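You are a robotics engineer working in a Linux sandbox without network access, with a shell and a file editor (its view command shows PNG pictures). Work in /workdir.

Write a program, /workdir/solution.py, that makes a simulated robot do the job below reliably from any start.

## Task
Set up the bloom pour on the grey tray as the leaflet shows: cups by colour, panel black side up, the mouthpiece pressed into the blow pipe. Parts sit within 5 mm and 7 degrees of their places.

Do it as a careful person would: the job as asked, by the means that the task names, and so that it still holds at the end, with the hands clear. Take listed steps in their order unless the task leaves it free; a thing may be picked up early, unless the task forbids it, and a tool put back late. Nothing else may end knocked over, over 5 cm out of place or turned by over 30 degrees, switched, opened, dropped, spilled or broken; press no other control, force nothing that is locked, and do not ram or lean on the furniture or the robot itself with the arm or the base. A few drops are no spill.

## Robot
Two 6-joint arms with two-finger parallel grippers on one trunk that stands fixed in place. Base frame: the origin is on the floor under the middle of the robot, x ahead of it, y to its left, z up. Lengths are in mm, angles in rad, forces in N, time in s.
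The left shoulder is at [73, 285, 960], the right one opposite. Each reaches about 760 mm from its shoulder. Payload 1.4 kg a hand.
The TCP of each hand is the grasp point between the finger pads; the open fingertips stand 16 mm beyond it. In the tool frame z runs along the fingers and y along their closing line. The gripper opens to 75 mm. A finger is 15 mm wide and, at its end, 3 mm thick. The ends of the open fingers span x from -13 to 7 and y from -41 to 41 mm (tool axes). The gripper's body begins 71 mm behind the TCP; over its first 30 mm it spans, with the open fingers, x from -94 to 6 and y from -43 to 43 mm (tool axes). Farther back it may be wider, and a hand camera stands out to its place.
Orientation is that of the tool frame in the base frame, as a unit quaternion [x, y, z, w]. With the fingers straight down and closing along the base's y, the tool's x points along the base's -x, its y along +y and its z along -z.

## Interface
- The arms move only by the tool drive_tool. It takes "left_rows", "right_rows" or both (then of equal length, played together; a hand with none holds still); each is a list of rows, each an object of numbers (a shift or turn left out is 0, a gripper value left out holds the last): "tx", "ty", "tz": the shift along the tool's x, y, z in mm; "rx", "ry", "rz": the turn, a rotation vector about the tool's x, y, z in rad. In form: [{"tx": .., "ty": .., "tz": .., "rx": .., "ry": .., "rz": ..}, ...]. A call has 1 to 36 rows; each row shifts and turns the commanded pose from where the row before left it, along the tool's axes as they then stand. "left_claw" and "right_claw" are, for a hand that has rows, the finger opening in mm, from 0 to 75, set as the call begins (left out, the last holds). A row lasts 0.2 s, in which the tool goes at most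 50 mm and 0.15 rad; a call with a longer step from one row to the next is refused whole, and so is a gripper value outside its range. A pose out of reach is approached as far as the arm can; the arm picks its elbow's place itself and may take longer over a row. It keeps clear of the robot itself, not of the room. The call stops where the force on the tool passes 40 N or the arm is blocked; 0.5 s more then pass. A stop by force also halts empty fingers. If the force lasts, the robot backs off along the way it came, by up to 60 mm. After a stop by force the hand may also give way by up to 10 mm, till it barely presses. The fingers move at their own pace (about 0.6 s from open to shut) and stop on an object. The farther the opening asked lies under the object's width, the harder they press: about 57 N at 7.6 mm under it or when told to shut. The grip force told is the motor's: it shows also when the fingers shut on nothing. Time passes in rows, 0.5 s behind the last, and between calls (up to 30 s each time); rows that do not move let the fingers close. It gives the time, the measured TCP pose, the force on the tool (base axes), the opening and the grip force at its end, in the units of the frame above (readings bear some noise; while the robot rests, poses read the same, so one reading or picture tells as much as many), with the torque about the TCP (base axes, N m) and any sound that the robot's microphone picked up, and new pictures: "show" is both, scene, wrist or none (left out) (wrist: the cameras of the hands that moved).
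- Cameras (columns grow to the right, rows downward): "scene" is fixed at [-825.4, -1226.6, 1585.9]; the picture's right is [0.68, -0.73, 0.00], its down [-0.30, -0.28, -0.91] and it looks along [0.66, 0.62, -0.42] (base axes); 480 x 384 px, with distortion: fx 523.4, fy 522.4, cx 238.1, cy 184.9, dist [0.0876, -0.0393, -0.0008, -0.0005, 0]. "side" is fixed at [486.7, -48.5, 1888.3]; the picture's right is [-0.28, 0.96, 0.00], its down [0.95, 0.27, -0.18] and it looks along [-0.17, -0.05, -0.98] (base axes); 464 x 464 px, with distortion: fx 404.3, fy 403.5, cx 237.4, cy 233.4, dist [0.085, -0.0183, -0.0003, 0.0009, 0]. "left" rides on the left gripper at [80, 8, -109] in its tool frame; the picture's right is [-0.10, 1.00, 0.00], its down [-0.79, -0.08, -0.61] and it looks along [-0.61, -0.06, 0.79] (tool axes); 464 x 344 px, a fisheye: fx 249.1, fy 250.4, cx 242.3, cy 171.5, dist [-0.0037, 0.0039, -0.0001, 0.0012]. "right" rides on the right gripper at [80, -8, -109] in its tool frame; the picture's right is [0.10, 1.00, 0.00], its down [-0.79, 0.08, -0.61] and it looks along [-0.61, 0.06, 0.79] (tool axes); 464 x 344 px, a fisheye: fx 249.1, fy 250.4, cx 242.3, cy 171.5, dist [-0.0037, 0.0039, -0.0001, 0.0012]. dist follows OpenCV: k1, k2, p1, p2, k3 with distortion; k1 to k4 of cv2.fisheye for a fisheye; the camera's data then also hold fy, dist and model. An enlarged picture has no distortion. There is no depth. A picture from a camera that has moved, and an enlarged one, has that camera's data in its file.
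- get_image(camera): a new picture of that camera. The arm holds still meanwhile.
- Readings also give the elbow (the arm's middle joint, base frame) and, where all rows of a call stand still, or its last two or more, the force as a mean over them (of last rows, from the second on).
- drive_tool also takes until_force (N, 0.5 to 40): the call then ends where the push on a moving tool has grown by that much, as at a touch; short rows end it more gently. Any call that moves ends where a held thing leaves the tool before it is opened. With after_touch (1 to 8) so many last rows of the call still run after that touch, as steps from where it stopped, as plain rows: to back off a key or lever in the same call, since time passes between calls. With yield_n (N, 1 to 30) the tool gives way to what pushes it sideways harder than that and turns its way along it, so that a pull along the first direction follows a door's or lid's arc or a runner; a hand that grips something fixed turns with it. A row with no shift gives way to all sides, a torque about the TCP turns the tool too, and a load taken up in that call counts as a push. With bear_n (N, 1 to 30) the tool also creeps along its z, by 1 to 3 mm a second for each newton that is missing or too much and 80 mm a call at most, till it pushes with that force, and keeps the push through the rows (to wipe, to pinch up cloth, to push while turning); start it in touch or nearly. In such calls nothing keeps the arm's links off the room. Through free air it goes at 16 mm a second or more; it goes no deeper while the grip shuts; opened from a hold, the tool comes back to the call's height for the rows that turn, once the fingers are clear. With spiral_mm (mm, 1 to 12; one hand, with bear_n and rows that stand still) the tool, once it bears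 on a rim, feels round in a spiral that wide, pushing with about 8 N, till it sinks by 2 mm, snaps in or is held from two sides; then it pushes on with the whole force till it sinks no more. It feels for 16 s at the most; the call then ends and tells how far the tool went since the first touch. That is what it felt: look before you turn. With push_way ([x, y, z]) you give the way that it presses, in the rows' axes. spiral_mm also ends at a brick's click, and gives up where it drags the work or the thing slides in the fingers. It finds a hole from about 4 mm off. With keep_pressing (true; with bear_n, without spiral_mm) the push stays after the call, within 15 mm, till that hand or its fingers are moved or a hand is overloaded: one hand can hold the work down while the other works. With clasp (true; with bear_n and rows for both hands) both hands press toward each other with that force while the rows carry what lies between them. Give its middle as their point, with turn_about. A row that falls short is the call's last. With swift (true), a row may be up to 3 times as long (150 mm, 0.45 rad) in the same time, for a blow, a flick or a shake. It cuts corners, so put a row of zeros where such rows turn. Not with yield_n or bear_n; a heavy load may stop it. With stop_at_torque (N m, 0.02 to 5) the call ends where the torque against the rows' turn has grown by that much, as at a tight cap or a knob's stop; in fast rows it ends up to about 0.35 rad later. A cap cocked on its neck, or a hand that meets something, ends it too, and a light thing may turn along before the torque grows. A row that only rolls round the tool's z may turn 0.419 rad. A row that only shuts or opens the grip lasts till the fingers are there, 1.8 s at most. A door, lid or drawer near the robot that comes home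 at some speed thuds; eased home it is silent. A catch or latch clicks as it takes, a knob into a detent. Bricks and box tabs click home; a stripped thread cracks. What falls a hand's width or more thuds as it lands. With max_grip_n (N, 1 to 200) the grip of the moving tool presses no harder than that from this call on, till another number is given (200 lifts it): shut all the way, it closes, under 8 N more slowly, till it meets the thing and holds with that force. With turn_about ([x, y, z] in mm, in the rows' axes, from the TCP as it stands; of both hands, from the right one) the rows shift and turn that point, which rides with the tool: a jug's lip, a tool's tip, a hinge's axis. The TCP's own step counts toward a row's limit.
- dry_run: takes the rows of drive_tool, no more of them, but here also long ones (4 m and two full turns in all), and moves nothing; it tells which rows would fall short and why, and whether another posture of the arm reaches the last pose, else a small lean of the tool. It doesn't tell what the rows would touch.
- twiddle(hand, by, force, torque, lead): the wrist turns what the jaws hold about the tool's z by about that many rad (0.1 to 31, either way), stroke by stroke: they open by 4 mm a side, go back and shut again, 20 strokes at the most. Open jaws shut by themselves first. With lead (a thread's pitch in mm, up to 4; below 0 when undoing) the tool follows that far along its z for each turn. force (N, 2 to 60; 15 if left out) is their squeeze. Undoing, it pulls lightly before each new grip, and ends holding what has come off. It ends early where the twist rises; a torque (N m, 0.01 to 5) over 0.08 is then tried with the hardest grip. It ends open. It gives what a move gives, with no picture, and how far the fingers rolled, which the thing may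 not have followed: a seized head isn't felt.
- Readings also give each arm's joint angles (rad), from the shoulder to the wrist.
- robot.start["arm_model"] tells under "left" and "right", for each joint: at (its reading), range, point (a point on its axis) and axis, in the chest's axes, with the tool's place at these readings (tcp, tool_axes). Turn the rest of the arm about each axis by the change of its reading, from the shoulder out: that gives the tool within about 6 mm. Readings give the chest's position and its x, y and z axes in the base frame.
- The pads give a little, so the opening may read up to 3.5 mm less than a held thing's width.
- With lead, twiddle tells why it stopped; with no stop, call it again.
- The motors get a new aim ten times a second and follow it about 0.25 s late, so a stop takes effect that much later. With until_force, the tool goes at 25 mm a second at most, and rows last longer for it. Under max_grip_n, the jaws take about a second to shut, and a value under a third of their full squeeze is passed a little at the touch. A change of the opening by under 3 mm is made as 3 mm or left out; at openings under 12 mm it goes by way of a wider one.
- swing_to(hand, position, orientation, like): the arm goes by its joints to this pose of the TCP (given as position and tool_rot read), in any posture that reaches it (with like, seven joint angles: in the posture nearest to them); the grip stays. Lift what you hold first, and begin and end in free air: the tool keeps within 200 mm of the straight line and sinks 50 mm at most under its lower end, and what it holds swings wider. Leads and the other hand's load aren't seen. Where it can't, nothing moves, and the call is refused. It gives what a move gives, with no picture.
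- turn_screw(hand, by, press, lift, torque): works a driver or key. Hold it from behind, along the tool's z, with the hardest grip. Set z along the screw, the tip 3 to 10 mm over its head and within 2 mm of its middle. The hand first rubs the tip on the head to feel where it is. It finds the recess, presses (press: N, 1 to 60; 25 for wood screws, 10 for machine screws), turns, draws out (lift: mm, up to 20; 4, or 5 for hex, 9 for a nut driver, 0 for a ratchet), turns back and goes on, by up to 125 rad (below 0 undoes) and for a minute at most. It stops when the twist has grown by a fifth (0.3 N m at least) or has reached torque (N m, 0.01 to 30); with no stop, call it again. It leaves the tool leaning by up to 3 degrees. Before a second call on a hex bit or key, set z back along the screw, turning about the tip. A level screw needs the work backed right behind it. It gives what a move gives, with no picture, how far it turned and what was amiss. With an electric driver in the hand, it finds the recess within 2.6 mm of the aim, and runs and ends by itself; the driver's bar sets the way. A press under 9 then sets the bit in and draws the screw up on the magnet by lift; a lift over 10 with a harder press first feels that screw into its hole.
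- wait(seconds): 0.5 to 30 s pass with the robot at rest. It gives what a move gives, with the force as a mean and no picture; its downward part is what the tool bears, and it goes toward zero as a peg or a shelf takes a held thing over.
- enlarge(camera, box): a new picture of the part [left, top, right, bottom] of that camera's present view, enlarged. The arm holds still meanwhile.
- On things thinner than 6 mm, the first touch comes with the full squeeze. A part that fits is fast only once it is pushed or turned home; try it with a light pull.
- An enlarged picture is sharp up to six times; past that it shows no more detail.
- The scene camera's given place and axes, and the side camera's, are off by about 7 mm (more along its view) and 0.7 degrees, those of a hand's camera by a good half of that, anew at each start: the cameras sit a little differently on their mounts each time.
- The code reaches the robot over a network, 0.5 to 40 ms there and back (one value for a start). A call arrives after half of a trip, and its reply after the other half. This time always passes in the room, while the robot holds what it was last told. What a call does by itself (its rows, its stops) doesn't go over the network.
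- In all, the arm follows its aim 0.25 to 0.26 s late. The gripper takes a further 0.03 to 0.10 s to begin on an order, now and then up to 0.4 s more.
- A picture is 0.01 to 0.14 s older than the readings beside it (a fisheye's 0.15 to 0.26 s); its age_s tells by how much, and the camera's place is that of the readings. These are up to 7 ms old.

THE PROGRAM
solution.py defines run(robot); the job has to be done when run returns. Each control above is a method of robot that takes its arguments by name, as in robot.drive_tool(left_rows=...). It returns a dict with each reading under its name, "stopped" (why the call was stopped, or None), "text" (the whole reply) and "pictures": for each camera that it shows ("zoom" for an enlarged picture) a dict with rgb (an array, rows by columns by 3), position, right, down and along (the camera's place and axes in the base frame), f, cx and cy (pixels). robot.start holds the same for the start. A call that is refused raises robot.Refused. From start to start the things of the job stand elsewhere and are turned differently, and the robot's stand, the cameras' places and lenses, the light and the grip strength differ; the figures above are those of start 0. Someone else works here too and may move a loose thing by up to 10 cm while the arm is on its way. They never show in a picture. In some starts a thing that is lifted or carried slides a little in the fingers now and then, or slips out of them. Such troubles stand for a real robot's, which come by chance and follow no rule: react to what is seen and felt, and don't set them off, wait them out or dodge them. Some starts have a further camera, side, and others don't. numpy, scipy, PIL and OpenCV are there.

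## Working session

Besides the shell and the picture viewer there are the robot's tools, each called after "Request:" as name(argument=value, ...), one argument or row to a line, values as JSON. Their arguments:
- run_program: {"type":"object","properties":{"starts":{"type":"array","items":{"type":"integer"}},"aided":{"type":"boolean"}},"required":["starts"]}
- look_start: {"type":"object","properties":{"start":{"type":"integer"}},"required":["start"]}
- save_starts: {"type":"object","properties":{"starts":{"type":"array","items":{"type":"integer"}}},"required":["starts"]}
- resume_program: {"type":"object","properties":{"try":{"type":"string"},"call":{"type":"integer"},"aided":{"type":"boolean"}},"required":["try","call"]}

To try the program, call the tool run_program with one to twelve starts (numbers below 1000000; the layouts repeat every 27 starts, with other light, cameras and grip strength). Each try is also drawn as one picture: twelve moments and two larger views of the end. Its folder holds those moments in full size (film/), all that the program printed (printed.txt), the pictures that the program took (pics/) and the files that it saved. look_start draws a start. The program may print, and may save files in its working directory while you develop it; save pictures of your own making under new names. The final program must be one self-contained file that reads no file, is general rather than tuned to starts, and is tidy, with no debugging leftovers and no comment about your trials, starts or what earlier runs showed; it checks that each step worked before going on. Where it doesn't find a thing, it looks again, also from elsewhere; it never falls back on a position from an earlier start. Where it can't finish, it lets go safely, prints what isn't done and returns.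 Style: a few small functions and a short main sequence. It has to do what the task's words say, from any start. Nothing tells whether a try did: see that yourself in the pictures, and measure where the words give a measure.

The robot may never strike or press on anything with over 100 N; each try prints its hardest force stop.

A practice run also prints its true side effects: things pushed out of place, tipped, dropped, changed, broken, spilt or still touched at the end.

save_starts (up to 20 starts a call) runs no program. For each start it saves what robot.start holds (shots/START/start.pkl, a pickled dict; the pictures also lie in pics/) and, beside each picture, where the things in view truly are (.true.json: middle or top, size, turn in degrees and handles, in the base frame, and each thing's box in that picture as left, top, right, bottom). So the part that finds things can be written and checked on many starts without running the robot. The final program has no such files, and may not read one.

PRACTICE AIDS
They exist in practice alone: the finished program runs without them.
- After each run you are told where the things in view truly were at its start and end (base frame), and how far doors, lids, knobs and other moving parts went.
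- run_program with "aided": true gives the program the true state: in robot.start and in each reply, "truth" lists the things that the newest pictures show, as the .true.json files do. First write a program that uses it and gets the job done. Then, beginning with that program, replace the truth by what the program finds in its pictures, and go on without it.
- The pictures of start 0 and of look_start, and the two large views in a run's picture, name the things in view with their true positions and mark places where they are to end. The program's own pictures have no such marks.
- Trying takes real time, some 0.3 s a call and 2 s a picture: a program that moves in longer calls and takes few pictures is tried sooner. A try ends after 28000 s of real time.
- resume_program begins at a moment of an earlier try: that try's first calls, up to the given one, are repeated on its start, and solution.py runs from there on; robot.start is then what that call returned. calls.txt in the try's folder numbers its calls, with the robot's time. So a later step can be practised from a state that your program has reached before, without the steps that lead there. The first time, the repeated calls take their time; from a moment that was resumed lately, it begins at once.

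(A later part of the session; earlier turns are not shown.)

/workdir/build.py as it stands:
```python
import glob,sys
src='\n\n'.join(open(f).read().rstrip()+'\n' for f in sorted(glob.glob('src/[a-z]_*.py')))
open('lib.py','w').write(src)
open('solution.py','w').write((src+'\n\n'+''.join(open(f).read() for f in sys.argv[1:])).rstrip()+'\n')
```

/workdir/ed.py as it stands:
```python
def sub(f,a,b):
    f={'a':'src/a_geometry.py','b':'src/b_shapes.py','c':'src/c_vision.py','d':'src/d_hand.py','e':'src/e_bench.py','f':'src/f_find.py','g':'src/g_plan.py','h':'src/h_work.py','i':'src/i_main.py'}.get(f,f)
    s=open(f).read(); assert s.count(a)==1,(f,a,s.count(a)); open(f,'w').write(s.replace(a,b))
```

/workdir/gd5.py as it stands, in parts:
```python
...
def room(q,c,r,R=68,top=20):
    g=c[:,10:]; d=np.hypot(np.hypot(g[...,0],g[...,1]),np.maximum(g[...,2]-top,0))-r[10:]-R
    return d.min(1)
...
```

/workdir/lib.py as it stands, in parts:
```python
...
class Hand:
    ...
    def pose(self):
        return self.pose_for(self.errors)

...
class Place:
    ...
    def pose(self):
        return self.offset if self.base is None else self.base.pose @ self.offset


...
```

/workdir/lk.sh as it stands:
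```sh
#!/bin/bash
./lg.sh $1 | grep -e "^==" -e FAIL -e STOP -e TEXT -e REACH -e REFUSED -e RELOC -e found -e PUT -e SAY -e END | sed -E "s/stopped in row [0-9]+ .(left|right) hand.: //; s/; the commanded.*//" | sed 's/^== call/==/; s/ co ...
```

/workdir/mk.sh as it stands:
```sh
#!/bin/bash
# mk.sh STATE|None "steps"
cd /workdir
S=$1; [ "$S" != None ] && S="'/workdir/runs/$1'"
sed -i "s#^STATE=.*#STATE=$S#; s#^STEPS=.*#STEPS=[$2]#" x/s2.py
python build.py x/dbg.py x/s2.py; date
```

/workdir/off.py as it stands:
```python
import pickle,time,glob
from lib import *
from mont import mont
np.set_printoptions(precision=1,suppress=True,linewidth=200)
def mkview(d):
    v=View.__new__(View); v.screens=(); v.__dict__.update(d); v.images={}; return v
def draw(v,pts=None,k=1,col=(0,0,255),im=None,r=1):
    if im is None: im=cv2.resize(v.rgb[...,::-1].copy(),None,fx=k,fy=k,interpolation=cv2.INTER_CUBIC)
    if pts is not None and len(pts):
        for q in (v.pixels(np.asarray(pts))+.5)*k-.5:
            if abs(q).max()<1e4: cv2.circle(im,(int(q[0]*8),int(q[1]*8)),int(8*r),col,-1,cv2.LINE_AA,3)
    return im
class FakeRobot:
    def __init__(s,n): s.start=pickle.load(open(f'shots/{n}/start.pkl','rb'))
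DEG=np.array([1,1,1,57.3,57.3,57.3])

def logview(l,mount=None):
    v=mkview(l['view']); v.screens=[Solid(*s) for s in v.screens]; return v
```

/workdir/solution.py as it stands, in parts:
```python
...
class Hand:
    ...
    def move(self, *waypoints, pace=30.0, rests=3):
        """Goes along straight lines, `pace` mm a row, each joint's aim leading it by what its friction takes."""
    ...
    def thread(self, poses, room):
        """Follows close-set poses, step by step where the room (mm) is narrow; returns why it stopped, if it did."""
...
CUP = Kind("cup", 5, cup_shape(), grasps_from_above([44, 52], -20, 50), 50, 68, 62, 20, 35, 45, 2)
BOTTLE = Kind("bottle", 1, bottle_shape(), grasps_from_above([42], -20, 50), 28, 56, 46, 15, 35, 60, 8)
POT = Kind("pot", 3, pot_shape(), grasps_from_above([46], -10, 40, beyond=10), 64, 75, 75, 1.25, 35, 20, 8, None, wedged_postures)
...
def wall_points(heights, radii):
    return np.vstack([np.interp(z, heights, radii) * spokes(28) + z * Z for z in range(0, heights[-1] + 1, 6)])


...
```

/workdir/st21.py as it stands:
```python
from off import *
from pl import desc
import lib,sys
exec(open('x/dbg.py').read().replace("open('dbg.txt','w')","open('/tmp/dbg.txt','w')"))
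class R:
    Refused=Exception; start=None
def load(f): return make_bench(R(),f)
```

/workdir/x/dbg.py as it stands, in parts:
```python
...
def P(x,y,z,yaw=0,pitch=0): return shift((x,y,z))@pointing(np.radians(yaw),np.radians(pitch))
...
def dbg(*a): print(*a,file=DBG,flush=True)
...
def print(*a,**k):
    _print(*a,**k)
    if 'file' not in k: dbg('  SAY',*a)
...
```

```bash
cd /workdir; cat mv2.py; cat > an28.py <<'E'
from st21 import *
import pickle
for run,st,a,b_ in (('081_start17',449,494,506),('081_start25',544,590,612)):
    b=load(f'runs/{run}/state{st}.pkl'); M=pickle.load(open(f'runs/{run}/moves.pkl','rb'))
    h=b.hands[0]; print(run)
    for t in b.things:
        if t.pose[1,3]>100: print('  ',t,t.pose[:3,3].round(1))
    for m in M:
        if a<=m['call']<=b_ and m['side']=='left':
            h.angles=m['motors']; P=h.pose
            A=[]
            for q in m['aims'][::2]:
                h.angles=q; A.append(h.pose[:3,3].round().astype(int).tolist())
            print(m['call'],m['t'],P[:3,3].round(1),'yaw',round(np.degrees(np.arctan2(-P[0,1],P[1,1]))),m['gap'],m['squeeze'],m['force'],m['stopped'],A if len(A)>1 else '')
E
python an28.py; grep -c . runs/081_start17/printed.txt; grep -l crack runs/*/dbg.txt; grep -h -B6 -A2 crack runs/079_start46/dbg.txt runs/080*/dbg.txt | cut -c1-150
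```

```text
import pickle,sys,numpy as np
np.set_printoptions(precision=0,suppress=True,linewidth=200)
M=pickle.load(open(sys.argv[1]+'/moves.pkl','rb')); a,b=map(int,sys.argv[2:4])
for m in M:
    if a<=m['call']<=b: print(m['call'],m['side'][0],len(m['aims']),f"t{m['t']:.1f}",'mot',m['motors']*1000,'aim-mot',(m['aims'][-1]-m['motors'])*1000,'F',np.array(m['force']),m['stopped'] or '')
081_start17
   pot [ 99.8 240.3   0.6]
   pot [ 99.7 365.4   0.9]
   black cup [111.9 126.4   5. ]
   bottle [ 36.1 128.6   5. ]
   panel [-75.2 305.   55. ]
495 575.6 [ 98.  240.6  57.4] yaw -77 64.4 2.5 [-0.5, -0.6, -2.3] None [[94, 240, 37], [103, 239, 69]]
496 576.5 [ 97.8 239.4  60. ] yaw -77 64.4 2.0 [-1.1, 0.2, -3.0] None [[103, 239, 69], [105, 238, 76]]
497 577.5 [ 97.9 239.7  61.7] yaw -77 64.4 2.2 [-0.5, 0.9, -3.4] None [[105, 238, 76], [107, 239, 79]]
498 578.4 [ 99.5 239.9  70.5] yaw -77 64.4 2.6 [-2.0, 0.4, -3.2] None [[107, 239, 79], [108, 239, 87]]
499 579.3 [100.  239.8  78.1] yaw -77 64.4 2.3 [-0.6, 0.2, -3.8] None [[108, 239, 87], [108, 239, 95]]
500 580.2 [103.  239.2  90. ] yaw -78 64.4 2.3 [1.7, 0.6, -2.2] None [[108, 239, 95], [108, 239, 103]]
501 581.2 [ 97.  239.6  88.7] yaw -77 64.4 1.6 [-8.8, 0.5, -0.3] None [[108, 239, 103], [99, 240, 82]]
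502 582.1 [100.2 242.8  91. ] yaw -77 64.4 2.1 [-8.3, 0.5, 1.5] None [[99, 240, 82], [101, 247, 85]]
503 585.5 [ 17.4 198.6  88.1] yaw -63 64.0 0.0 [3.7, -0.8, -1.3] None [[101, 247, 85], [71, 229, 97], [40, 212, 96], [20, 196, 95], [20, 196, 95]]
504 586.5 [ 14.4 194.4  89.4] yaw -62 64.0 0.0 [6.8, -0.3, -0.8] None [[20, 196, 95], [15, 192, 96]]
081_start25
   pot [ 99.4 240.1   0.5]
   pot [ 99.3 364.9   0.5]
   black cup [113.  127.5   5.1]
   bottle [ 35.5 127.    4.8]
   panel [-75.3 304.7  54.1]
590 634.3 [102.5 240.1  77.5] yaw -78 64.2 1.3 [0.4, -0.1, -3.1] None [[108, 242, 83], [108, 237, 93]]
591 635.3 [101.7 239.3  83.9] yaw -78 64.2 2.2 [0.0, 0.2, -2.5] None [[108, 237, 93], [107, 236, 101]]
592 636.2 [100.6 239.4  91.6] yaw -78 64.2 1.7 [-0.6, -0.2, -3.5] None [[107, 236, 101], [107, 236, 108]]
593 639.4 [ 19.3 198.9  88.1] yaw -63 64.2 2.3 [6.4, -0.6, -0.3] None [[107, 236, 108], [75, 229, 97], [35, 205, 95], [19, 195, 94], [19, 195, 94]]
594 640.3 [ 14.4 192.9  90.1] yaw -62 64.2 2.0 [5.8, -1.3, -0.3] None [[19, 195, 94], [14, 189, 96]]
595 641.2 [  9.4 189.   89.9] yaw -61 64.2 1.8 [5.9, -1.0, -0.8] None [[14, 189, 96], [9, 185, 97]]
596 642.2 [ -0.2 185.2  91.2] yaw -59 64.2 2.2 [6.4, -1.1, -2.0] None [[9, 185, 97], [-1, 179, 97]]
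597 643.1 [ -5.5 178.3  92.3] yaw -58 64.2 2.3 [6.1, -1.3, -1.6] None [[-1, 179, 97], [-6, 173, 97]]
598 644.1 [-10.1 173.8  90.9] yaw -57 64.2 2.6 [4.9, -1.0, -0.9] None [[-6, 173, 97], [-10, 171, 97]]
599 645.0 [-15.8 167.7  90.3] yaw -57 64.2 2.6 [6.2, -0.5, -1.7] None [[-10, 171, 97], [-15, 166, 97]]
600 645.9 [-18.2 163.1  91.9] yaw -56 64.2 2.5 [4.6, -1.3, -0.9] None [[-15, 166, 97], [-20, 162, 98]]
601 646.9 [-26.2 159.6  91.9] yaw -55 64.2 2.0 [5.2, -0.3, -1.2] None [[-20, 162, 98], [-26, 157, 97]]
602 647.8 [-30.  152.2  91.5] yaw -54 64.2 2.0 [5.2, -1.0, -0.6] None [[-26, 157, 97], [-32, 149, 95]]
603 651.0 [ 5.8 -0.9 87.8] yaw -30 64.2 1.9 [-6.2, 5.4, -0.5] None [[-32, 149, 95], [-50, 114, 91], [-40, 84, 91], [-26, 55, 90], [-11, 25, 89], [4, -5, 85], [4, -5, 85]]
606 652.5 [ 6.4 -1.5 85.8] yaw -30 64.2 1.3 [0.6, 0.7, 2.1] None [[4, -5, 85], [2, 1, 75]]
607 653.5 [ 5.6  0.7 80.6] yaw -30 64.2 2.3 [-0.1, 0.8, 2.6] None [[2, 1, 75], [1, 3, 70]]
608 654.4 [ 5.   0.9 74.3] yaw -30 64.2 2.0 [0.6, -0.3, 3.2] None [[1, 3, 70], [0, 2, 65]]
611 656.2 [ 6.6 -1.6 72.6] yaw -31 64.2 2.4 [-5.8, 5.2, 0.0] None [[0, 2, 65], [9, -7, 68]]
612 657.1 [ 5.4 -2.3 70. ] yaw -31 64.2 2.7 [0.9, 0.4, 2.4] None [[9, -7, 68], [0, 0, 59]]
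16
runs/022_start7/dbg.txt
runs/025_start7/dbg.txt
runs/027_start2/dbg.txt
runs/027_start3/dbg.txt
runs/027_start6/dbg.txt
runs/029_start2/dbg.txt
runs/029_start6/dbg.txt
runs/031_start6/dbg.txt
runs/033_start9/dbg.txt
runs/034_start3/dbg.txt
runs/034_start5/dbg.txt
runs/034_start9/dbg.txt
runs/039_start9/dbg.txt
runs/044_start2/dbg.txt
runs/046_start0/dbg.txt
runs/046_start7/dbg.txt
runs/047_start0/dbg.txt
runs/047_start13/dbg.txt
runs/048_start0/dbg.txt
runs/048_start13/dbg.txt
runs/048_start2/dbg.txt
runs/048_start7/dbg.txt
runs/049_start0/dbg.txt
runs/049_start13/dbg.txt
runs/049_start2/dbg.txt
runs/049_start5/dbg.txt
runs/066_start14/dbg.txt
runs/079_start46/dbg.txt
runs/081_start17/dbg.txt
  creep 15mm n4  [-1.2 -1.  -0.5] w2.3 f3 
  #111 refit pot 245/0.85 [ 0.6  0.7 -0.4  0.1  0.   0.6] -> [  44.8 -297.     0.2] yaw 3 lean 0.3 
  creep 2mm n1  [-0.3 -0.2 -0. ] w0.1 f3 
  grip 63 -> 62.9 0.1N z 76.3
  creep 10mm n3  [ 0.5 -0.   1. ] w0.6 f3 g63.2/0.5
  creep 6mm n2  [0.6 0.3 2. ] w0.5 f5 g63.2/1.2
   TEXT 641 heard: crack
  creep 7mm n3  [-1.4 -0.3 -2.5] w1.2 f3 g62.9/1.2
  creep 2mm n3  [ 1.1  0.7 -0.7] w0.5 f5 g62.9/0.2grep: runs/080*/dbg.txt: No such file or directory
```

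```bash
cd /workdir; cat > an29.py <<'E'
import glob,pickle,re,numpy as np,itertools
for run in sorted(glob.glob('runs/066*')+glob.glob('runs/07*')+glob.glob('runs/081*')):
    try: M=pickle.load(open(run+'/moves.pkl','rb')); D=open(run+'/dbg.txt').read()
    except Exception as e: continue
    cr=[int(x) for x in re.findall(r'TEXT (\d+) heard: crack',D)]
    out=[]
    for side in ('left','right'):
        S=[m for m in M if m['side']==side]
        for held,g in itertools.groupby(S,lambda m:m['held']):
            g=list(g)
            if held!='pot' or len(g)<4 or 'squeeze' not in g[0]: continue
            sq=np.array([m['squeeze'] for m in g if m['gap']<70]); 
            if len(sq)<4: continue
            ok=sq[:np.max(np.nonzero(sq>0.4)[0])+1] if (sq>0.4).any() else sq
            lost=len(sq)-len(ok)>=1 and sq[-1]<0.25
            out.append((g[0]['call'],f"{side[0]} {ok[:6].mean():.1f}/{ok.mean():.1f}/{ok[-6:].mean():.1f} n{len(ok)}"+(' LOST' if lost else '')+(' CRACK' if any(g[0]['call']-8<=c<=g[-1]['call'] for c in cr) else '')))
    if out: print(run[5:],' | '.join(x for _,x in sorted(out)))
E
python an29.py; grep -h "hold " runs/081_start17/dbg.txt | cut -c1-80; python - <<'E'
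import pickle
M=pickle.load(open('/workdir/runs/081_start17/moves.pkl','rb'))
print([(m['call'],m['gap'],m['squeeze']) for m in M if 466<m['call']<504])
E
```

```text
066_start0 l 1.6/1.7/1.8 n30 | r 2.1/2.1/2.0 n20 | l 1.4/1.4/1.5 n30
066_start13 l 2.8/2.5/2.7 n30 | r 1.7/1.6/1.7 n17 | l 2.3/2.3/2.4 n30
066_start14 l 1.6/1.7/1.9 n38
066_start4 l 2.3/2.2/2.3 n33 | r 1.0/1.0/0.9 n20 | l 1.1/1.1/1.1 n29
074_start14 l 2.1/2.0/1.9 n38 | r 2.5/2.4/2.4 n21 | l 2.7/2.5/2.4 n35
074_start16 l 1.9/2.1/2.0 n36 | r 2.1/2.2/1.8 n30 | l 2.1/2.3/2.2 n33
074_start19 l 2.5/2.3/2.3 n29 | r 2.0/1.9/1.8 n19 | l 2.5/2.4/2.3 n21
075_start29 l 1.1/1.2/1.1 n30 | r 1.9/1.9/1.9 n17 | l 1.8/1.8/1.9 n27
075_start33 l 2.8/2.9/3.0 n39 | r 3.2/3.2/3.1 n34 | l 1.2/1.2/1.2 n8 LOST | l 2.6/2.5/2.3 n38
075_start37 l 3.3/3.4/3.4 n30 | r 2.7/2.6/2.8 n21 | l 1.9/1.9/2.1 n20
077_start20 l 2.2/2.2/2.3 n30 | r 2.5/5.2/9.3 n15 | l 2.3/2.4/2.4 n27
077_start21 l 2.6/2.3/2.2 n31 | r 2.5/2.4/2.4 n16 | l 2.5/2.5/2.6 n21 LOST | l 0.7/0.8/1.1 n22
077_start22 l 2.6/2.5/2.3 n44 | r 2.4/2.6/2.5 n24 | l 2.0/2.0/2.0 n44
079_start24 l 1.9/1.9/1.6 n36 | r 2.4/2.4/2.5 n20 | l 2.8/2.7/2.9 n28
079_start46 l 2.2/2.2/2.2 n31
079_start48 l 2.1/1.7/1.6 n29 | r 2.8/2.1/1.6 n17 | l 1.6/1.6/1.7 n19
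079_start50 l 1.8/1.8/1.8 n32 | r 2.2/2.1/2.2 n16 | l 2.4/2.4/2.5 n28
081_start11 l 1.6/1.8/1.7 n30 | r 1.3/1.3/1.2 n16 | l 1.7/1.8/2.0 n28
081_start12 l 1.6/1.6/1.6 n30 | r 1.7/1.7/1.7 n18 | l 1.2/1.4/1.5 n20
081_start17 l 2.3/2.2/2.2 n8 LOST CRACK
081_start25 l 1.9/2.1/2.1 n26 | r 1.4/1.3/1.2 n17 | l 2.2/2.2/2.4 n28
  #23 hold 263/0.77 [ 0.2  0.3 -0.1  0.2  0.1  0.1] 
  #25 hold 276/0.81 [-0.1  0.   0.1  0.   0.   0.1] 
  #32 hold 272/0.75 [-1.5  0.  -1.1  0.  -0.   0.1] 
  #34 hold 287/0.79 [-0.  -0.   0.1 -0.   0.   0. ] 
  #44 hold 256/0.81 [-0.2  0.3 -0.  -0.2  0.1  0. ] 
  #46 hold 249/0.79 [ 0. -0. -0. -0.  0.  0.] 
  #53 hold 270/0.74 [-0.4 -0.  -1.3  0.7 -0.6 -0.5] 
  #55 hold 253/0.69 [ 0.   0.  -0.1  0.1 -0.   0.1] 
  #62 hold 191/0.91 [ 0.1  0.3 -0.3  0.2 -0.  -0. ] 
  #64 hold 173/0.89 [-0.   0.  -0.   0.1  0.1  0.1] 
  #71 hold 113/0.67 [ 0.6  0.3  0.5 -0.2 -0.3  0.4] 
  #73 hold 121/0.72 [ 0.8 -0.  -0.8 -0.   0.6  0. ] 
[(467, 64.0, 0.0), (468, 64.0, 0.0), (469, 64.0, 0.0), (470, 64.0, 0.0), (474, 64.1, 0.9), (475, 64.2, 1.0), (476, 64.1, 0.1), (480, 64.1, 0.8), (481, 64.2, 1.5), (485, 64.2, 0.8), (486, 64.2, 1.4), (490, 64.4, 2.3), (491, 64.4, 1.7), (495, 64.4, 2.5), (496, 64.4, 2.0), (497, 64.4, 2.2), (498, 64.4, 2.6), (499, 64.4, 2.3), (500, 64.4, 2.3), (501, 64.4, 1.6), (502, 64.4, 2.1), (503, 64.0, 0.0)]
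```

```bash
cd /workdir; cat > e2.py <<'E'
from ed import sub
sub('e','''# The kinds that stand by themselves: points all over their wall, and the least room (mm) in which they are carried low.
CARRIED_LOW = {POT: (wall_points((0, 11, 60), (47, 40, 31)), 2), CUP: (wall_points((0, 48), (19, 25.5)), 8),
               BOTTLE: (wall_points((0, 54, 84), (14, 14, 4)), 8)}''',
'''# The kinds that stand by themselves: points all over their wall, the least room (mm) in which they are carried low, and the pace.
CARRIED_LOW = {POT: (wall_points((0, 11, 60), (47, 40, 31)), 2, 12), CUP: (wall_points((0, 48), (19, 25.5)), 8, 30),
               BOTTLE: (wall_points((0, 54, 84), (14, 14, 4)), 8, 30)}''')
sub('e','wall, least_room = CARRIED_LOW[hand.held.kind]','wall, least_room, pace = CARRIED_LOW[hand.held.kind]')
sub('e','return np.array([*poses[way[:-1]], goal]), room[way]','return np.array([*poses[way[:-1]], goal]), room[way], pace')
sub('e','"""Poses, and the room at each, that take the held thing over the clear ground between the others; none if it is hemmed in.',
'"""Poses, room at each and pace, to take the held thing over the clear ground between the others; none if it is hemmed in.')
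sub('d','def thread(self, poses, room):','def thread(self, poses, room, pace):')
sub('d','self.move(*part[::-3][::-1]))','self.move(*part[::-3][::-1], pace=pace))')
sub('e','64, 75, 75, 1.25, 35','64, 75, 75, 1.1, 35')
E
python e2.py; grep -n "thread\|low_route" x/*.py | head; ./mk.sh None ""; python -c "
import ast;ast.parse(open('solution.py').read());import lib;print(lib.CARRIED_LOW[lib.POT][1:],lib.POT.force)"
```

```text
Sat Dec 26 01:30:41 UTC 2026
(2, 12) 1.1
```

Request:
run_program(
  starts=[26,27,28,30],
)

```text
start 26: the program ran to its end; ended at 1735 s after 1586 calls; force stops 0; side effects: none; picture: runs/082_start26/film.png
truly, at the start (base frame, mm): stand pot middle [542.0, 287.0, 759.0], turned -130.0 degrees; stand pot middle [558.0, 430.0, 759.0], turned 163.0 degrees; primed oval panel middle [367.0, 352.0, 787.0], turned -90.0 degrees; mixing stick middle [583.0, -145.0, 794.0], turned 0.0 degrees; lidded black paint cup middle [392.0, -258.0, 754.0], turned -90.0 degrees; lidded white paint cup middle [333.0, -324.0, 754.0], turned -92.0 degrees; stand pot middle [487.0, -250.0, 759.0], turned -80.0 degrees; lidded pink paint cup middle [317.0, -258.0, 754.0], turned -90.0 degrees; mixing stick middle [583.0, -268.0, 794.0], turned 0.0 degrees; mixing stick middle [583.0, -186.0, 794.0], turned 0.0 degrees; lidded yellow paint cup middle [317.0, -178.0, 754.0], turned -90.0 degrees; mixing stick middle [583.0, -309.0, 794.0], turned 0.0 degrees; lidded purple paint cup middle [392.0, -178.0, 754.0], turned -90.0 degrees; activator bottle middle [392.0, -338.0, 771.0], turned -90.0 degrees; short blow pipe middle [477.0, -345.0, 802.0], turned 180.0 degrees; mixing stick middle [583.0, -227.0, 794.0], turned 0.0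 degrees
truly, at the end (base frame, mm): stand pot middle [450.0, 46.0, 764.0], turned -180.0 degrees; stand pot middle [360.0, 100.0, 764.0], turned 7.0 degrees; primed oval panel middle [390.0, 48.0, 797.0], turned -90.0 degrees; mixing stick middle [584.0, -145.0, 794.0], turned 0.0 degrees; lidded black paint cup middle [553.0, 172.0, 759.0], turned -94.0 degrees; lidded white paint cup middle [554.0, 109.0, 759.0], turned -89.0 degrees; stand pot middle [360.0, -7.0, 764.0], turned -166.0 degrees; lidded pink paint cup middle [555.0, -17.0, 759.0], turned -95.0 degrees; mixing stick middle [553.0, 49.0, 803.0], turned 87.0 degrees; mixing stick middle [552.0, -77.0, 803.0], turned 85.0 degrees; lidded yellow paint cup middle [554.0, -80.0, 759.0], turned 88.0 degrees; mixing stick middle [553.0, -14.0, 803.0], turned 85.0 degrees; lidded purple paint cup middle [555.0, 46.0, 759.0], turned -92.0 degrees; activator bottle middle [477.0, 174.0, 776.0], turned -51.0 degrees; short blow pipe middle [477.0, -345.0, 802.0], turned 180.0 degrees; mixing stick middle [551.0, 175.0, 803.0], turned 86.0 degrees
things have been moved near the yellow cup
the pot was not lifted
things have been moved near the pot
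things have been moved near the pot
things have been moved near the pot
things have been moved near the pot
things have been moved near the pot
things have been moved near the pot
Giving up: not every stick sits in its place
Not done: stick, pipe, mouthpiece
real 2099 cpu 282 rss 447

start 27: the program ran to its end; ended at 1571 s after 1484 calls; force stops 0; side effects: none; picture: runs/082_start27/film.png
truly, at the start (base frame, mm): stand pot middle [472.0, 236.0, 759.0], turned -100.0 degrees; stand pot middle [442.0, 362.0, 759.0], turned 180.0 degrees; primed oval panel middle [267.0, 302.0, 787.0], turned -90.0 degrees; mixing stick middle [483.0, -195.0, 794.0], turned 0.0 degrees; lidded black paint cup middle [292.0, -308.0, 754.0], turned -90.0 degrees; lidded white paint cup middle [220.0, -404.0, 754.0], turned -76.0 degrees; stand pot middle [387.0, -300.0, 759.0], turned -80.0 degrees; lidded pink paint cup middle [217.0, -308.0, 754.0], turned -90.0 degrees; mixing stick middle [483.0, -318.0, 794.0], turned 0.0 degrees; mixing stick middle [483.0, -236.0, 794.0], turned 0.0 degrees; lidded yellow paint cup middle [217.0, -228.0, 754.0], turned -90.0 degrees; mixing stick middle [483.0, -359.0, 794.0], turned 0.0 degrees; lidded purple paint cup middle [292.0, -228.0, 754.0], turned -90.0 degrees; activator bottle middle [326.0, -403.0, 771.0], turned -24.0 degrees; short blow pipe middle [377.0, -395.0, 802.0], turned -180.0 degrees; mixing stick middle [483.0, -277.0, 794.0], turned 0.0 degrees
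truly, at the end (base frame, mm): stand pot middle [348.0, -4.0, 764.0], turned -53.0 degrees; stand pot middle [260.0, 49.0, 764.0], turned 135.0 degrees; primed oval panel middle [293.0, -3.0, 797.0], turned -90.0 degrees; mixing stick middle [454.0, -126.0, 803.0], turned 90.0 degrees; lidded black paint cup middle [453.0, 122.0, 759.0], turned -91.0 degrees; lidded white paint cup middle [454.0, 59.0, 759.0], turned 88.0 degrees; stand pot middle [258.0, -57.0, 764.0], turned -126.0 degrees; lidded pink paint cup middle [454.0, -66.0, 759.0], turned 90.0 degrees; mixing stick middle [455.0, 62.0, 803.0], turned 88.0 degrees; mixing stick middle [453.0, -63.0, 803.0], turned 90.0 degrees; lidded yellow paint cup middle [454.0, -129.0, 759.0], turned -90.0 degrees; mixing stick middle [454.0, 0.0, 803.0], turned 90.0 degrees; lidded purple paint cup middle [453.0, -4.0, 759.0], turned -90.0 degrees; activator bottle middle [377.0, 125.0, 776.0], turned 18.0 degrees; short blow pipe middle [378.0, -134.0, 807.0], turned 176.0 degrees; mixing stick middle [454.0, 126.0, 803.0], turned 89.0 degrees
The bloom pour is set up.
real 1914 cpu 194 rss 378

start 28: the program ran to its end; ended at 1807 s after 1723 calls; force stops 0; side effects: none; picture: runs/082_start28/film.png
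truly, at the start (base frame, mm): stand pot middle [542.0, 387.0, 759.0], turned -130.0 degrees; stand pot middle [567.0, 525.0, 759.0], turned 175.0 degrees; primed oval panel middle [367.0, 452.0, 787.0], turned -90.0 degrees; mixing stick middle [583.0, -45.0, 794.0], turned 0.0 degrees; lidded black paint cup middle [392.0, -158.0, 754.0], turned -90.0 degrees; lidded white paint cup middle [317.0, -238.0, 754.0], turned -90.0 degrees; stand pot middle [487.0, -150.0, 759.0], turned -80.0 degrees; lidded pink paint cup middle [317.0, -158.0, 754.0], turned -90.0 degrees; mixing stick middle [583.0, -168.0, 794.0], turned 0.0 degrees; mixing stick middle [583.0, -86.0, 794.0], turned 0.0 degrees; lidded yellow paint cup middle [317.0, -78.0, 754.0], turned -90.0 degrees; mixing stick middle [583.0, -209.0, 794.0], turned 0.0 degrees; lidded purple paint cup middle [392.0, -78.0, 754.0], turned -90.0 degrees; activator bottle middle [487.0, -63.0, 771.0], turned 91.0 degrees; short blow pipe middle [477.0, -245.0, 802.0], turned 180.0 degrees; mixing stick middle [583.0, -127.0, 794.0], turned 0.0 degrees
truly, at the end (base frame, mm): stand pot middle [448.0, 146.0, 764.0], turned -83.0 degrees; stand pot middle [361.0, 199.0, 764.0], turned 38.0 degrees; primed oval panel middle [394.0, 146.0, 797.0], turned -91.0 degrees; mixing stick middle [552.0, 269.0, 803.0], turned -85.0 degrees; lidded black paint cup middle [555.0, 272.0, 759.0], turned -85.0 degrees; lidded white paint cup middle [555.0, 210.0, 759.0], turned -87.0 degrees; stand pot middle [361.0, 94.0, 764.0], turned -171.0 degrees; lidded pink paint cup middle [553.0, 83.0, 759.0], turned -94.0 degrees; mixing stick middle [553.0, 150.0, 803.0], turned 87.0 degrees; mixing stick middle [553.0, 206.0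, 803.0], turned -86.0 degrees; lidded yellow paint cup middle [555.0, 21.0, 759.0], turned -94.0 degrees; mixing stick middle [551.0, 85.0, 803.0], turned 86.0 degrees; lidded purple paint cup middle [555.0, 147.0, 759.0], turned 87.0 degrees; activator bottle middle [477.0, 273.0, 776.0], turned 139.0 degrees; short blow pipe middle [465.0, -172.0, 747.0], turned 137.0 degrees; mixing stick middle [553.0, 23.0, 803.0], turned 86.0 degrees
the mouthpiece does not go into its place
Giving up: the mouthpiece was not found again
Not done: mouthpiece
real 2290 cpu 197 rss 448

start 30: the program ran to its end; ended at 1654 s after 1588 calls; force stops 0; side effects: none; picture: runs/082_start30/film.png
truly, at the start (base frame, mm): stand pot middle [492.0, 237.0, 759.0], turned -130.0 degrees; stand pot middle [492.0, 362.0, 759.0], turned 180.0 degrees; primed oval panel middle [317.0, 302.0, 787.0], turned -90.0 degrees; mixing stick middle [533.0, -195.0, 794.0], turned 0.0 degrees; lidded black paint cup middle [342.0, -308.0, 754.0], turned -90.0 degrees; lidded white paint cup middle [272.0, -411.0, 754.0], turned -5.0 degrees; stand pot middle [437.0, -300.0, 759.0], turned -80.0 degrees; lidded pink paint cup middle [267.0, -308.0, 754.0], turned -90.0 degrees; mixing stick middle [533.0, -318.0, 794.0], turned 0.0 degrees; mixing stick middle [533.0, -236.0, 794.0], turned 0.0 degrees; lidded yellow paint cup middle [267.0, -228.0, 754.0], turned -90.0 degrees; mixing stick middle [533.0, -359.0, 794.0], turned 0.0 degrees; lidded purple paint cup middle [342.0, -228.0, 754.0], turned -90.0 degrees; activator bottle middle [339.0, -405.0, 771.0], turned 118.0 degrees; short blow pipe middle [427.0, -395.0, 802.0], turned 180.0 degrees; mixing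 stick middle [533.0, -277.0, 794.0], turned 0.0 degrees
truly, at the end (base frame, mm): stand pot middle [398.0, -4.0, 764.0], turned -82.0 degrees; stand pot middle [310.0, 49.0, 764.0], turned 135.0 degrees; primed oval panel middle [344.0, -3.0, 797.0], turned -91.0 degrees; mixing stick middle [502.0, 0.0, 803.0], turned 90.0 degrees; lidded black paint cup middle [504.0, 124.0, 759.0], turned -93.0 degrees; lidded white paint cup middle [503.0, 60.0, 759.0], turned -89.0 degrees; stand pot middle [309.0, -56.0, 764.0], turned -126.0 degrees; lidded pink paint cup middle [503.0, -66.0, 759.0], turned 90.0 degrees; mixing stick middle [504.0, -64.0, 803.0], turned 90.0 degrees; mixing stick middle [502.0, 62.0, 803.0], turned 91.0 degrees; lidded yellow paint cup middle [503.0, -129.0, 759.0], turned -90.0 degrees; mixing stick middle [504.0, -127.0, 803.0], turned 90.0 degrees; lidded purple paint cup middle [503.0, -3.0, 759.0], turned -90.0 degrees; activator bottle middle [428.0, 125.0, 776.0], turned -159.0 degrees; short blow pipe middle [428.0, -135.0, 807.0], turned -180.0 degrees; mixing stick middle [502.0, 126.0, 803.0], turned 87.0 degrees
The bloom pour is set up.
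real 1971 cpu 197 rss 492
```

```bash
cd /workdir; ./lk.sh 082_start26 260 | tail -22; N=$(grep -n "^== .* stick" runs/082_start26/dbg.txt | tail -1 | cut -d: -f1); sed -n "$N,\$p" runs/082_start26/dbg.txt | cut -c1-160 | tail -32; ls runs/082_start26/*.pkl | sort -V | tail -4; echo; N=$(grep -n "^== .* mouthpiece" runs/082_start28/dbg.txt | head -1 | cut -d: -f1); sed -n "$((N-22)),\$p" runs/082_start28/dbg.txt | cut -c1-170 | head -110; cat x/s2.py; cat st21.py
```

```text
== 97 t306 right yellow cup [-115 -197.3] -> [112 -126 5] c12 y-49 p20 h 52; P [1 0.1];
== 177 t408 left pink cup [-124.5 -304.8] -> [112 -63 5] c16 y-60 p40 h 52; P [1.1 0.2];
== 265 t518 right white cup [-108.5 -370.3] -> [112 63 5] c22 y43 p50 h 52; P [0.6 0.1];
== 337 t636 right black cup [-49.8 -304.8] -> [-115 -225 0] c7 y13 p0 h 44; P [0.8 0.1];
== 386 t701 left black cup [-115.5 -224.9] -> [112 126 5] c11 y-81 p30 h 52; P [0.7 0.2];
== 459 t790 right bottle [-50.2 -384.2] -> [35 128 5] c15 y5 p40 h 42; P [0.6 0];
== 547 t898 left pot [99.8 240] -> [6 0 5] c15 y5 p10 h 56; P [2.4 0.1];
== 710 t1040 right pot [45 -296.5] -> [-82 -54 5] c15 y88 p10 h 56; P [0.9 0.1];
== 807 t1146 left pot [115.9 382.9] -> [-82 54 5] c22 y75 p40 h 54; SAY the pot was not lifted;
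== 873 t1218 left pot [115 384.5] -> [-82 54 5] c23 y89 p40 h 54; RELOCATE pot; found pot [109.9 384.3 0]; SAY things have been moved near the pot;
== 881 t1244 left pot [109.9 384.3] -> [-82 54 5] c23 y89 p30 h 55; SAY things have been moved near the pot;
== 887 t1270 left pot [96.9 383.9] -> [-82 54 5] c27 y84 p40 h 54; SAY things have been moved near the pot;
== 893 t1293 left pot [102.7 384.4] -> [-82 54 5] c22 y92 p40 h 54; SAY things have been moved near the pot;
== 899 t1317 left pot [90.1 384.4] -> [-82 54 5] c29 y97 p40 h 54; SAY things have been moved near the pot;
== 905 t1341 left pot [71.7 384.1] -> [-82 54 5] c30 y69 p39 h 54; SAY things have been moved near the pot;
== 911 t1363 left pot [54.5 387.8] -> [-82 54 5] c35 y86 p39 h 54; P [1.1 0.2];
== 999 t1462 right panel [-75.1 304.9] -> [-50 0 65] c21 y-14 p75 h 3; P [2.7 0.2];
== 1066 t1565 right stick [139.4 -273.6] -> [112.3 126.6 7.7] c33 y0 p70 h 119; creep 7mm n20 FAIL [-1.7 -2.1 -5.4] w6.2 f13 ; P [3 5.1];
== 1211 t1692 right stick [139.5 -355] -> [113.1 -63.2 8.1] c28 y-0 p40 h 100; creep 2mm n14 FAIL [-3.1 -1.3 -1] w3.4 f3 ; creep 8mm n26 FAIL [0.6 0.8 3.8] w6.9 f4 ; RELOCATE stick; found stick [115.9 -67.2 7.3]; P [5.9 9.5];
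== 1378 t1876 right stick [139.6 -314.3] -> [112.4 -1.1 7.7] c25 y1 p50 h 110; creep 1mm n16 FAIL [-2.7 -1.2 -1.8] w5.0 f3 ; P [2.5 5.2];
== 1490 t2002 right stick [139.6 -232.6] -> [111.2 -126.6 8.2] c17 y-0 p40 h 110; RELOCATE stick; found stick [111.5 -127.6 7.1]; P [2.5 5]; SAY Giving up: not every stick sits in its place; SAY Not done: stick, pipe, mouthpiece; SAY real 2099 cpu 282 rss 447;

  creep 7mm n2  [ 0.2 -0.7 -0.4] w2.0 f8 
  creep 65mm n10  [1.5 0.7 1. ] w2.4 f8 
  #177 refit stick 75/0.95 [ 0.1 -0.  -0.1 -0.1  0.3  0. ] -> [ 140.7 -233.    -0.2] yaw 0 lean 0.3 
  creep 3mm n2  [ 0.6 -0.4 -0.8] w3.7 f8 
  grip 0 -> 1.1 51.8N z 109.0
  took 1.1 51.8N z 109
  creep 45mm n7  [ 0.4  0.3 -0.4] w1.4 f3 
  #179 cal r 176/0.77 [-0.   0.4  0.5  0.1 -0.   0. ]
  #179 cal2 r 591/0.80 [ 0.2  0.1 -0.4  0.  -0.1  0.2]
  #179 refit yellow cup 158/0.89 [-0.3 -0.  -0.6  0.1  0.  -0.8] -> [ 111.5 -126.6    4.6] yaw 179 lean 0.1 
  #179 hold 111/0.71 [-0.2  0.1  0.  -0.4 -0.6  0.1] 
  creep 13mm n14  [-0.1  0.2  0.5] w3.8 f7 
  #181 cal r 175/0.80 [ 0.3 -0.2  0.1  0.1 -0.  -0. ]
  #181 cal2 r 633/0.82 [ 0.3  0.4 -0.5  0.  -0.1  0.1]
  #181 refit yellow cup 189/0.89 [ 0.  -0.6 -0.5  0.1  0.   0. ] -> [ 111.5 -126.     4.1] yaw 179 lean 0.2 
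  #181 hold 118/0.76 [ 0.  -0.1  0.1 -0.3  0.2 -0.2] 
  creep 4mm n4  [-0.6 -0.3 -1. ] w2.0 f6 
  creep 7mm n4  [-0.5  0.  -1.1] w1.0 f12 
  creep 41mm n16  [0.5 0.  1.6] w1.0 f4 
  grip 16 -> 16.1 0.0N z 116.8
  creep 0mm n2  [0. 0. 0.] w0.0 f1 
  creep 35mm n14  [-0.2  0.2 -1.1] w4.3 f3 
  #183 cal r 196/0.69 [ 0.3 -0.   0.6  0.1 -0.1  0. ]
  #183 refit stick 60/0.42 [ 0.1  0.6  0.  -0.5  0.2 -0. ] -> [ 111.5 -126.     7.1] yaw 86 lean 0.2 
  RELOCATE stick
  #184 cal r 203/0.74 [ 0.6  0.1  0.1  0.  -0.1  0. ]
  #184 refit stick 57/0.97 [-1.6 -0.1 -0.1 -1.3  3.3 -0. ] -> [ 111.5 -127.6    7.1] yaw 86 lean 3.7 
  found stick [ 111.5 -127.6    7.1]
  PUT stick misfit [2.5 5. ]
  SAY Giving up: not every stick sits in its place
  SAY Not done: stick, pipe, mouthpiece
  SAY real 2099 cpu 282 rss 447
runs/082_start26/state1066.pkl
runs/082_start26/state1211.pkl
runs/082_start26/state1378.pkl
runs/082_start26/state1490.pkl

  #157 refit pipe 205/0.70 [ 0.2 -0.9  0.5 -0.3  0.7 -0.4] -> [  34.7 -392.3    0.2] yaw 3 lean 0.7 
  creep 8mm n2  [ 1.8 -0.2  1.2] w2.0 f6 
  creep 40mm n7  [-0.8 -0.6 -1.6] w3.2 f6 
  #158 refit pipe 113/0.76 [-0.7 -0.5 -0.1 -0.1  0.  -1.1] -> [  34.  -392.8    0.1] yaw 2 lean 0.8 
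  creep 2mm n2  [ 0.  -0.8 -1.6] w0.5 f3 
  grip 0 -> 22.3 12.1N z 135.5
  took 22.3 12.1N z 136
  creep 52mm n8  [-0.4  0.2  0.3] w1.6 f4 
  #160 cal r 288/0.68 [-0.2  0.4 -0.4  0.   0.  -0. ]
  #160 hold 180/0.59 [ 0.1  0.1 -0.1  0.1  0.  -0. ] 
  creep 12mm n4  [-0.9 -0.2 -0.3] w1.8 f2 
  #162 cal r 272/0.64 [ 0.1 -0.1 -0.2  0.   0.  -0. ]
  #162 hold 174/0.57 [ 0.2  0.   0.  -0.1 -1.6  0.1] 
  creep 4mm n10  [ 0.7 -0.2  0.2] w2.8 f4 
  creep 8mm n9  [ 0.8 -0.4  0.6] w3.0 f10 
  creep 36mm n6  [1.2 0.6 0.9] w2.7 f2 
  grip 38 -> 38.2 0.1N z 139.7
  creep 1mm n1  [0.2 0.2 0.3] w0.0 f6 
  creep 22mm n4  [0.5 0.4 1.4] w1.7 f8 
  #164 cal r 254/0.66 [ 1.4  0.1  0.5  0.1 -0.1 -0.1]
  #164 refit pipe 161/0.56 [ 0.9 -0.  -0.1 -0.2 -0.2 -0.1] -> [  35.7 -131.4    4.9] yaw 45 lean 0.3 
  PUT pipe misfit [0.7 0.3]
== call 1491 t1792 right mouthpiece [ 109.3 -399.3] -> [  35.  -131.3  132.9] cost 13 yaw -43 pitch 50 h 62
  grip 32 -> 32.3 0.0N z 294.7
  #166 refit mouthpiece 106/0.55 [-0.2  0.4  0.  -0.4  0.2  0.3] -> [ 109.1 -398.9   -0.3] yaw 3 lean 0.4 
  creep 6mm n2  [0.7 1.4 1.4] w1.4 f7 
  creep 51mm n8  [1.  1.  1.3] w1.7 f7 
  #167 refit mouthpiece 55/0.72 [ 1.4 -0.5  0.9  1.   0.8 -1.1] -> [ 110.5 -399.3    0.7] yaw 2 lean 1.2 
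  creep 3mm n2  [-0.4  1.1  0.6] w1.8 f7 
  grip 0 -> 10.0 51.8N z 62.9
  took 10.0 51.8N z 63
  creep 47mm n8  [-0.6  0.2 -1. ] w0.8 f3 
  #169 cal r 107/0.55 [-0.2  0.6  0.4  0.1 -0.   0. ]
  #169 cal2 r 253/0.72 [ 0.5 -0.2 -0.5 -0.   0.  -0.1]
  #169 refit pipe 124/0.68 [ 0.3  0.5  0.1  0.1  0.  -0.4] -> [  35.5 -130.8    4.9] yaw 44 lean 0.2 
  #169 hold 96/0.71 [-0.1  0.   1.  -0.1 -2.1  0.2] 
  creep 9mm n4  [ 0.7 -0.2  1. ] w2.7 f7 
  #171 cal r 106/0.60 [ 0.3  1.1  1.3  0.1 -0.1  0.1]
  #171 cal2 r 310/0.75 [ 0.5 -0.4 -0.3 -0.1  0.  -0.1]
  #171 refit pipe 92/0.58 [-0.1  0.1 -0.1  0.2  0.1 -0.5] -> [  35.4 -130.8    4.8] yaw 44 lean 0.1 
  #171 hold 88/0.65 [ 0.1  0.1 -0.1  0.  -0.3 -0.1] 
  creep 3mm n7  [-0.1 -0.9  0.2] w2.0 f5 
  creep 8mm n3  [-0.6  1.  -1.7] w1.6 f3 
  creep 5mm n2  [0.1 0.8 0.4] w0.9 f3 
   STOP 1548 stopped in row 3 (right hand): the arm was blocked; the commanded pose is now the measured one
   TEXT 1548 heard: snap
  creep 34mm n6  [1.  1.8 1.9] w2.3 f4 
  #173 cal r 132/0.61 [-0.   0.2  0.2  0.  -0.   0. ]
  #173 cal2 r 271/0.72 [ 0.5 -0.4 -0.5 -0.1  0.  -0. ]
  #173 refit pipe 54/0.28 [-1.2  5.8 -0.6 -6.6  1.8 -1.6] -> [  35.4 -130.8    4.8] yaw 44 lean 0.1 
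  #173 hold 73/0.54 [ 0.   0.   0.  -0.1 -0.2  0.1] 
  creep 13mm n5  [ 0.4  1.1 -0.1] w2.0 f3 
  #175 cal r 111/0.58 [-0.8 -0.5 -1.1 -0.1  0.1  0. ]
  #175 cal2 r 293/0.72 [ 0.5 -0.5 -0.3 -0.   0.  -0.1]
  #175 refit pipe 43/0.26 [-1.6 -5.4  0.3  6.4  1.7 -0.7] -> [  35.4 -130.8    4.8] yaw 44 lean 0.1 
  #175 hold 74/0.54 [ 0.  -0.  -0.  -0.  -0.1  0. ] 
  creep 4mm n7  [ 1.   0.7 -1.7] w1.9 f1 
  creep 6mm n9  [0.6 1.  1.4] w1.2 f2 
  creep 8mm n2  [1.3 1.4 0.3] w1.8 f3 
   STOP 1592 stopped in row 3 (right hand): the arm was blocked; the commanded pose is now the measured one
  creep 33mm n10  [1.1 0.7 0.5] w3.6 f3 
  #177 cal r 130/0.63 [ 0.  -0.7 -0.8 -0.1  0.   0. ]
  #177 cal2 r 270/0.72 [ 0.5 -0.5 -0.5 -0.1 -0.  -0. ]
  #177 refit pipe 51/0.27 [-0.3  3.7 -0.3 -5.1  2.1 -0.8] -> [  35.4 -130.8    4.8] yaw 44 lean 0.1 
  #177 hold 74/0.54 [ 0.1  0.  -0.1  0.  -0.  -0.1] 
  creep 12mm n9  [ 2.1  0.4 -1. ] w2.5 f3 
  #179 cal r 98/0.53 [ 0.3 -0.2  0.1 -0.  -0.  -0. ]
  #179 cal2 r 294/0.72 [ 0.6 -0.8 -0.1 -0.1 -0.  -0. ]
  #179 refit pipe 49/0.29 [-0.5 -5.7  0.6  6.9  0.4 -0.5] -> [  35.4 -130.8    4.8] yaw 44 lean 0.1 
  #179 hold 71/0.51 [ 0.1  0.  -0.  -0.  -0.1  0. ] 
  creep 3mm n7  [ 0.4  1.6 -0.1] w1.9 f2 
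  creep 8mm n10  [ 0.9  0.7 -1.1] w1.8 f8 
  creep 6mm n2  [1.7 0.3 1.8] w1.4 f3 
   STOP 1645 stopped in row 3 (right hand): the arm was blocked; the commanded pose is now the measured one
  creep 33mm n6  [2.2 0.9 0.4] w3.0 f5 
  SAY the mouthpiece does not go into its place
  #181 hold 53/0.34 [-0.2 -0.6  3.7  1.  -3.7 -1.4] 
  creep 39mm n11  [ 0.6  0.4 -0. ] w2.8 f3 
  #183 hold 41/0.25 [ 3.   0.8  2.2  0.9 -0.9 -1.6] 
  creep 3mm n1  [ 0.1 -0.2  0.4] w0.2 f4 
  creep 8mm n2  [-0.9 -1.  -0.5] w1.3 f4 
  creep 25mm n7  [ 0.5  1.4 -1.7] w2.7 f4 
  grip 26 -> 26.0 0.1N z 60.0
  creep 1mm n1  [-0. -0. -0.] w0.0 f1 
  creep 28mm n5  [ 0.2 -0.3  0.5] w2.6 f7 
  #185 refit mouthpiece 15/0.08 [ 0.9  0.9 -0.  -0.2  0.3 -0. ] -> [ 109.3 -399.3   -0.3] yaw 2 lean 0.0 
  RELOCATE mouthpiece
  #186 cal r 156/0.71 [ 0.9 -0.5 -0.1 -0.  -0.1 -0.1]
  #186 cal2 r 530/0.77 [ 0.  -0.2 -0.7 -0.1  0.   0. ]
  #186 refit mouthpiece 60/0.62 [ 3.  -1.2 -0.2  0.9  1.9 -1. ] -> [ 112.4 -400.3   -0.4] yaw 1 lean 2.1 
  found mouthpiece [ 112.4 -400.3   -0.4]
  PUT mouthpiece misfit [4.8 2.1]
== call 1693 t2170 right mouthpiece [ 112.4 -400.3] -> [  35.4 -131.   132.8] cost 13 yaw -59 pitch 48 h 62
  grip 32 -> 32.0 0.0N z 294.7
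  #188 refit mouthpiece 7/0.04 [ 0.2  0.1  0.   0.2 -0.3 -0. ] -> [ 112.4 -400.3   -0.4] yaw 1 lean 2.1 
  RELOCATE mouthpiece
  #189 cal r 164/0.73 [ 0.1 -0.9 -0.9 -0.1  0.  -0. ]
  #189 cal2 r 499/0.73 [-0.1 -0.4 -1.1 -0.1  0.  -0. ]
  #189 refit mouthpiece 48/0.49 [ 0.  -0.3 -0.  -0.3  0.3  0.2] -> [ 112.4 -400.3   -0.4] yaw 1 lean 2.1 
  #190 cal r 39/0.95 [-0.7 -0.2 -0.6 -0.   0.1  0. ]
  #190 cal2 r 82/0.81 [-0.2 -0.2 -0.3 -0.   0.  -0. ]
  #190 refit mouthpiece 86/0.44 [-0.4 -0.7 -0.1 -0.9  0.5  0.1] -> [ 112.4 -400.3   -0.4] yaw 1 lean 2.1 
  #191 cal r 108/0.60 [-0.5  0.1 -0.3 -0.  -0.   0.1]
  #191 cal2 r 660/0.74 [-0.4 -0.3 -0.6 -0.1  0.   0. ]
  #191 refit mouthpiece 98/0.34 [ 0.1 -1.2 -0.  -1.1  0.4  0.1] -> [ 112.4 -400.3   -0.4] yaw 1 lean 2.1 
  #192 cal r 193/0.76 [-1.4 -2.5 -2.7 -0.3  0.2 -0. ]
  #192 refit mouthpiece 98/0.34 [ 0.1 -1.2 -0.  -1.1  0.4  0.1] -> [ 112.4 -400.3   -0.4] yaw 1 lean 2.1 
  #193 cal r 133/0.73 [-0.4 -0.  -0.4 -0.   0.1  0. ]
  #193 cal2 r 345/0.75 [-0.5 -0.2 -0.2 -0.1  0.1 -0. ]
  #193 refit mouthpiece 104/0.27 [-0.  -1.1  0.  -1.   0.4  0.1] -> [ 112.4 -400.3   -0.4] yaw 1 lean 2.1 
STATE=None
STEPS=[]
_run=run
def final_truth(robot):
    if 'truth' not in robot.start or not BENCH: return
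    seen={}
    for cam in ('scene','side','left','right'):
            for t in robot.get_image(camera=cam)['truth']: seen[t['name'],tuple(t['centre'])]=t
    hh=BENCH[0].hands[1]; o=np.r_[np.round((np.array([47.7,73.1])-hh.errors[PLACE][:2])/50)*50+(342.3,-3.1),729]
    spots=dict(cup=list(RINGS.values()),stick=list(RINGS.values()),bottle=[BOTTLE_RING],pot=DISCS,panel=[PANEL_PLACE],pipe=[SOCKET])
    for k,S in spots.items():
        out=[]
        for t in seen.values():
            if k in t['name']:
                d=(np.array(t['centre'])-o-S)[:,:2]; d=d[np.linalg.norm(d,axis=1).argmin()]
                out.append(f"({d[0]:.1f},{d[1]:.1f}|{t.get('yaw',0):.0f}|{t.get('tilt',0)})")
        dbg('  END',k,*out)
def run(robot):
    try:
        if not STATE: START.append(robot.start); _run(Counted(robot))
        else:
            bench=make_bench(robot,STATE)
            for k in STEPS: fill(bench,*leaflet_steps(bench)[k])
            if 6 in STEPS: inspect(bench); print(not_done(bench))
    except Exception: traceback.print_exc(limit=-3)
    finally: final_truth(robot); dump(); print('real',round(time.time()-T0),'cpu',round(time.process_time()),'rss',__import__('resource').getrusage(0).ru_maxrss//1024)
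from off import *
from pl import desc
import lib,sys
exec(open('x/dbg.py').read().replace("open('dbg.txt','w')","open('/tmp/dbg.txt','w')"))
class R:
    Refused=Exception; start=None
def load(f): return make_bench(R(),f)
```

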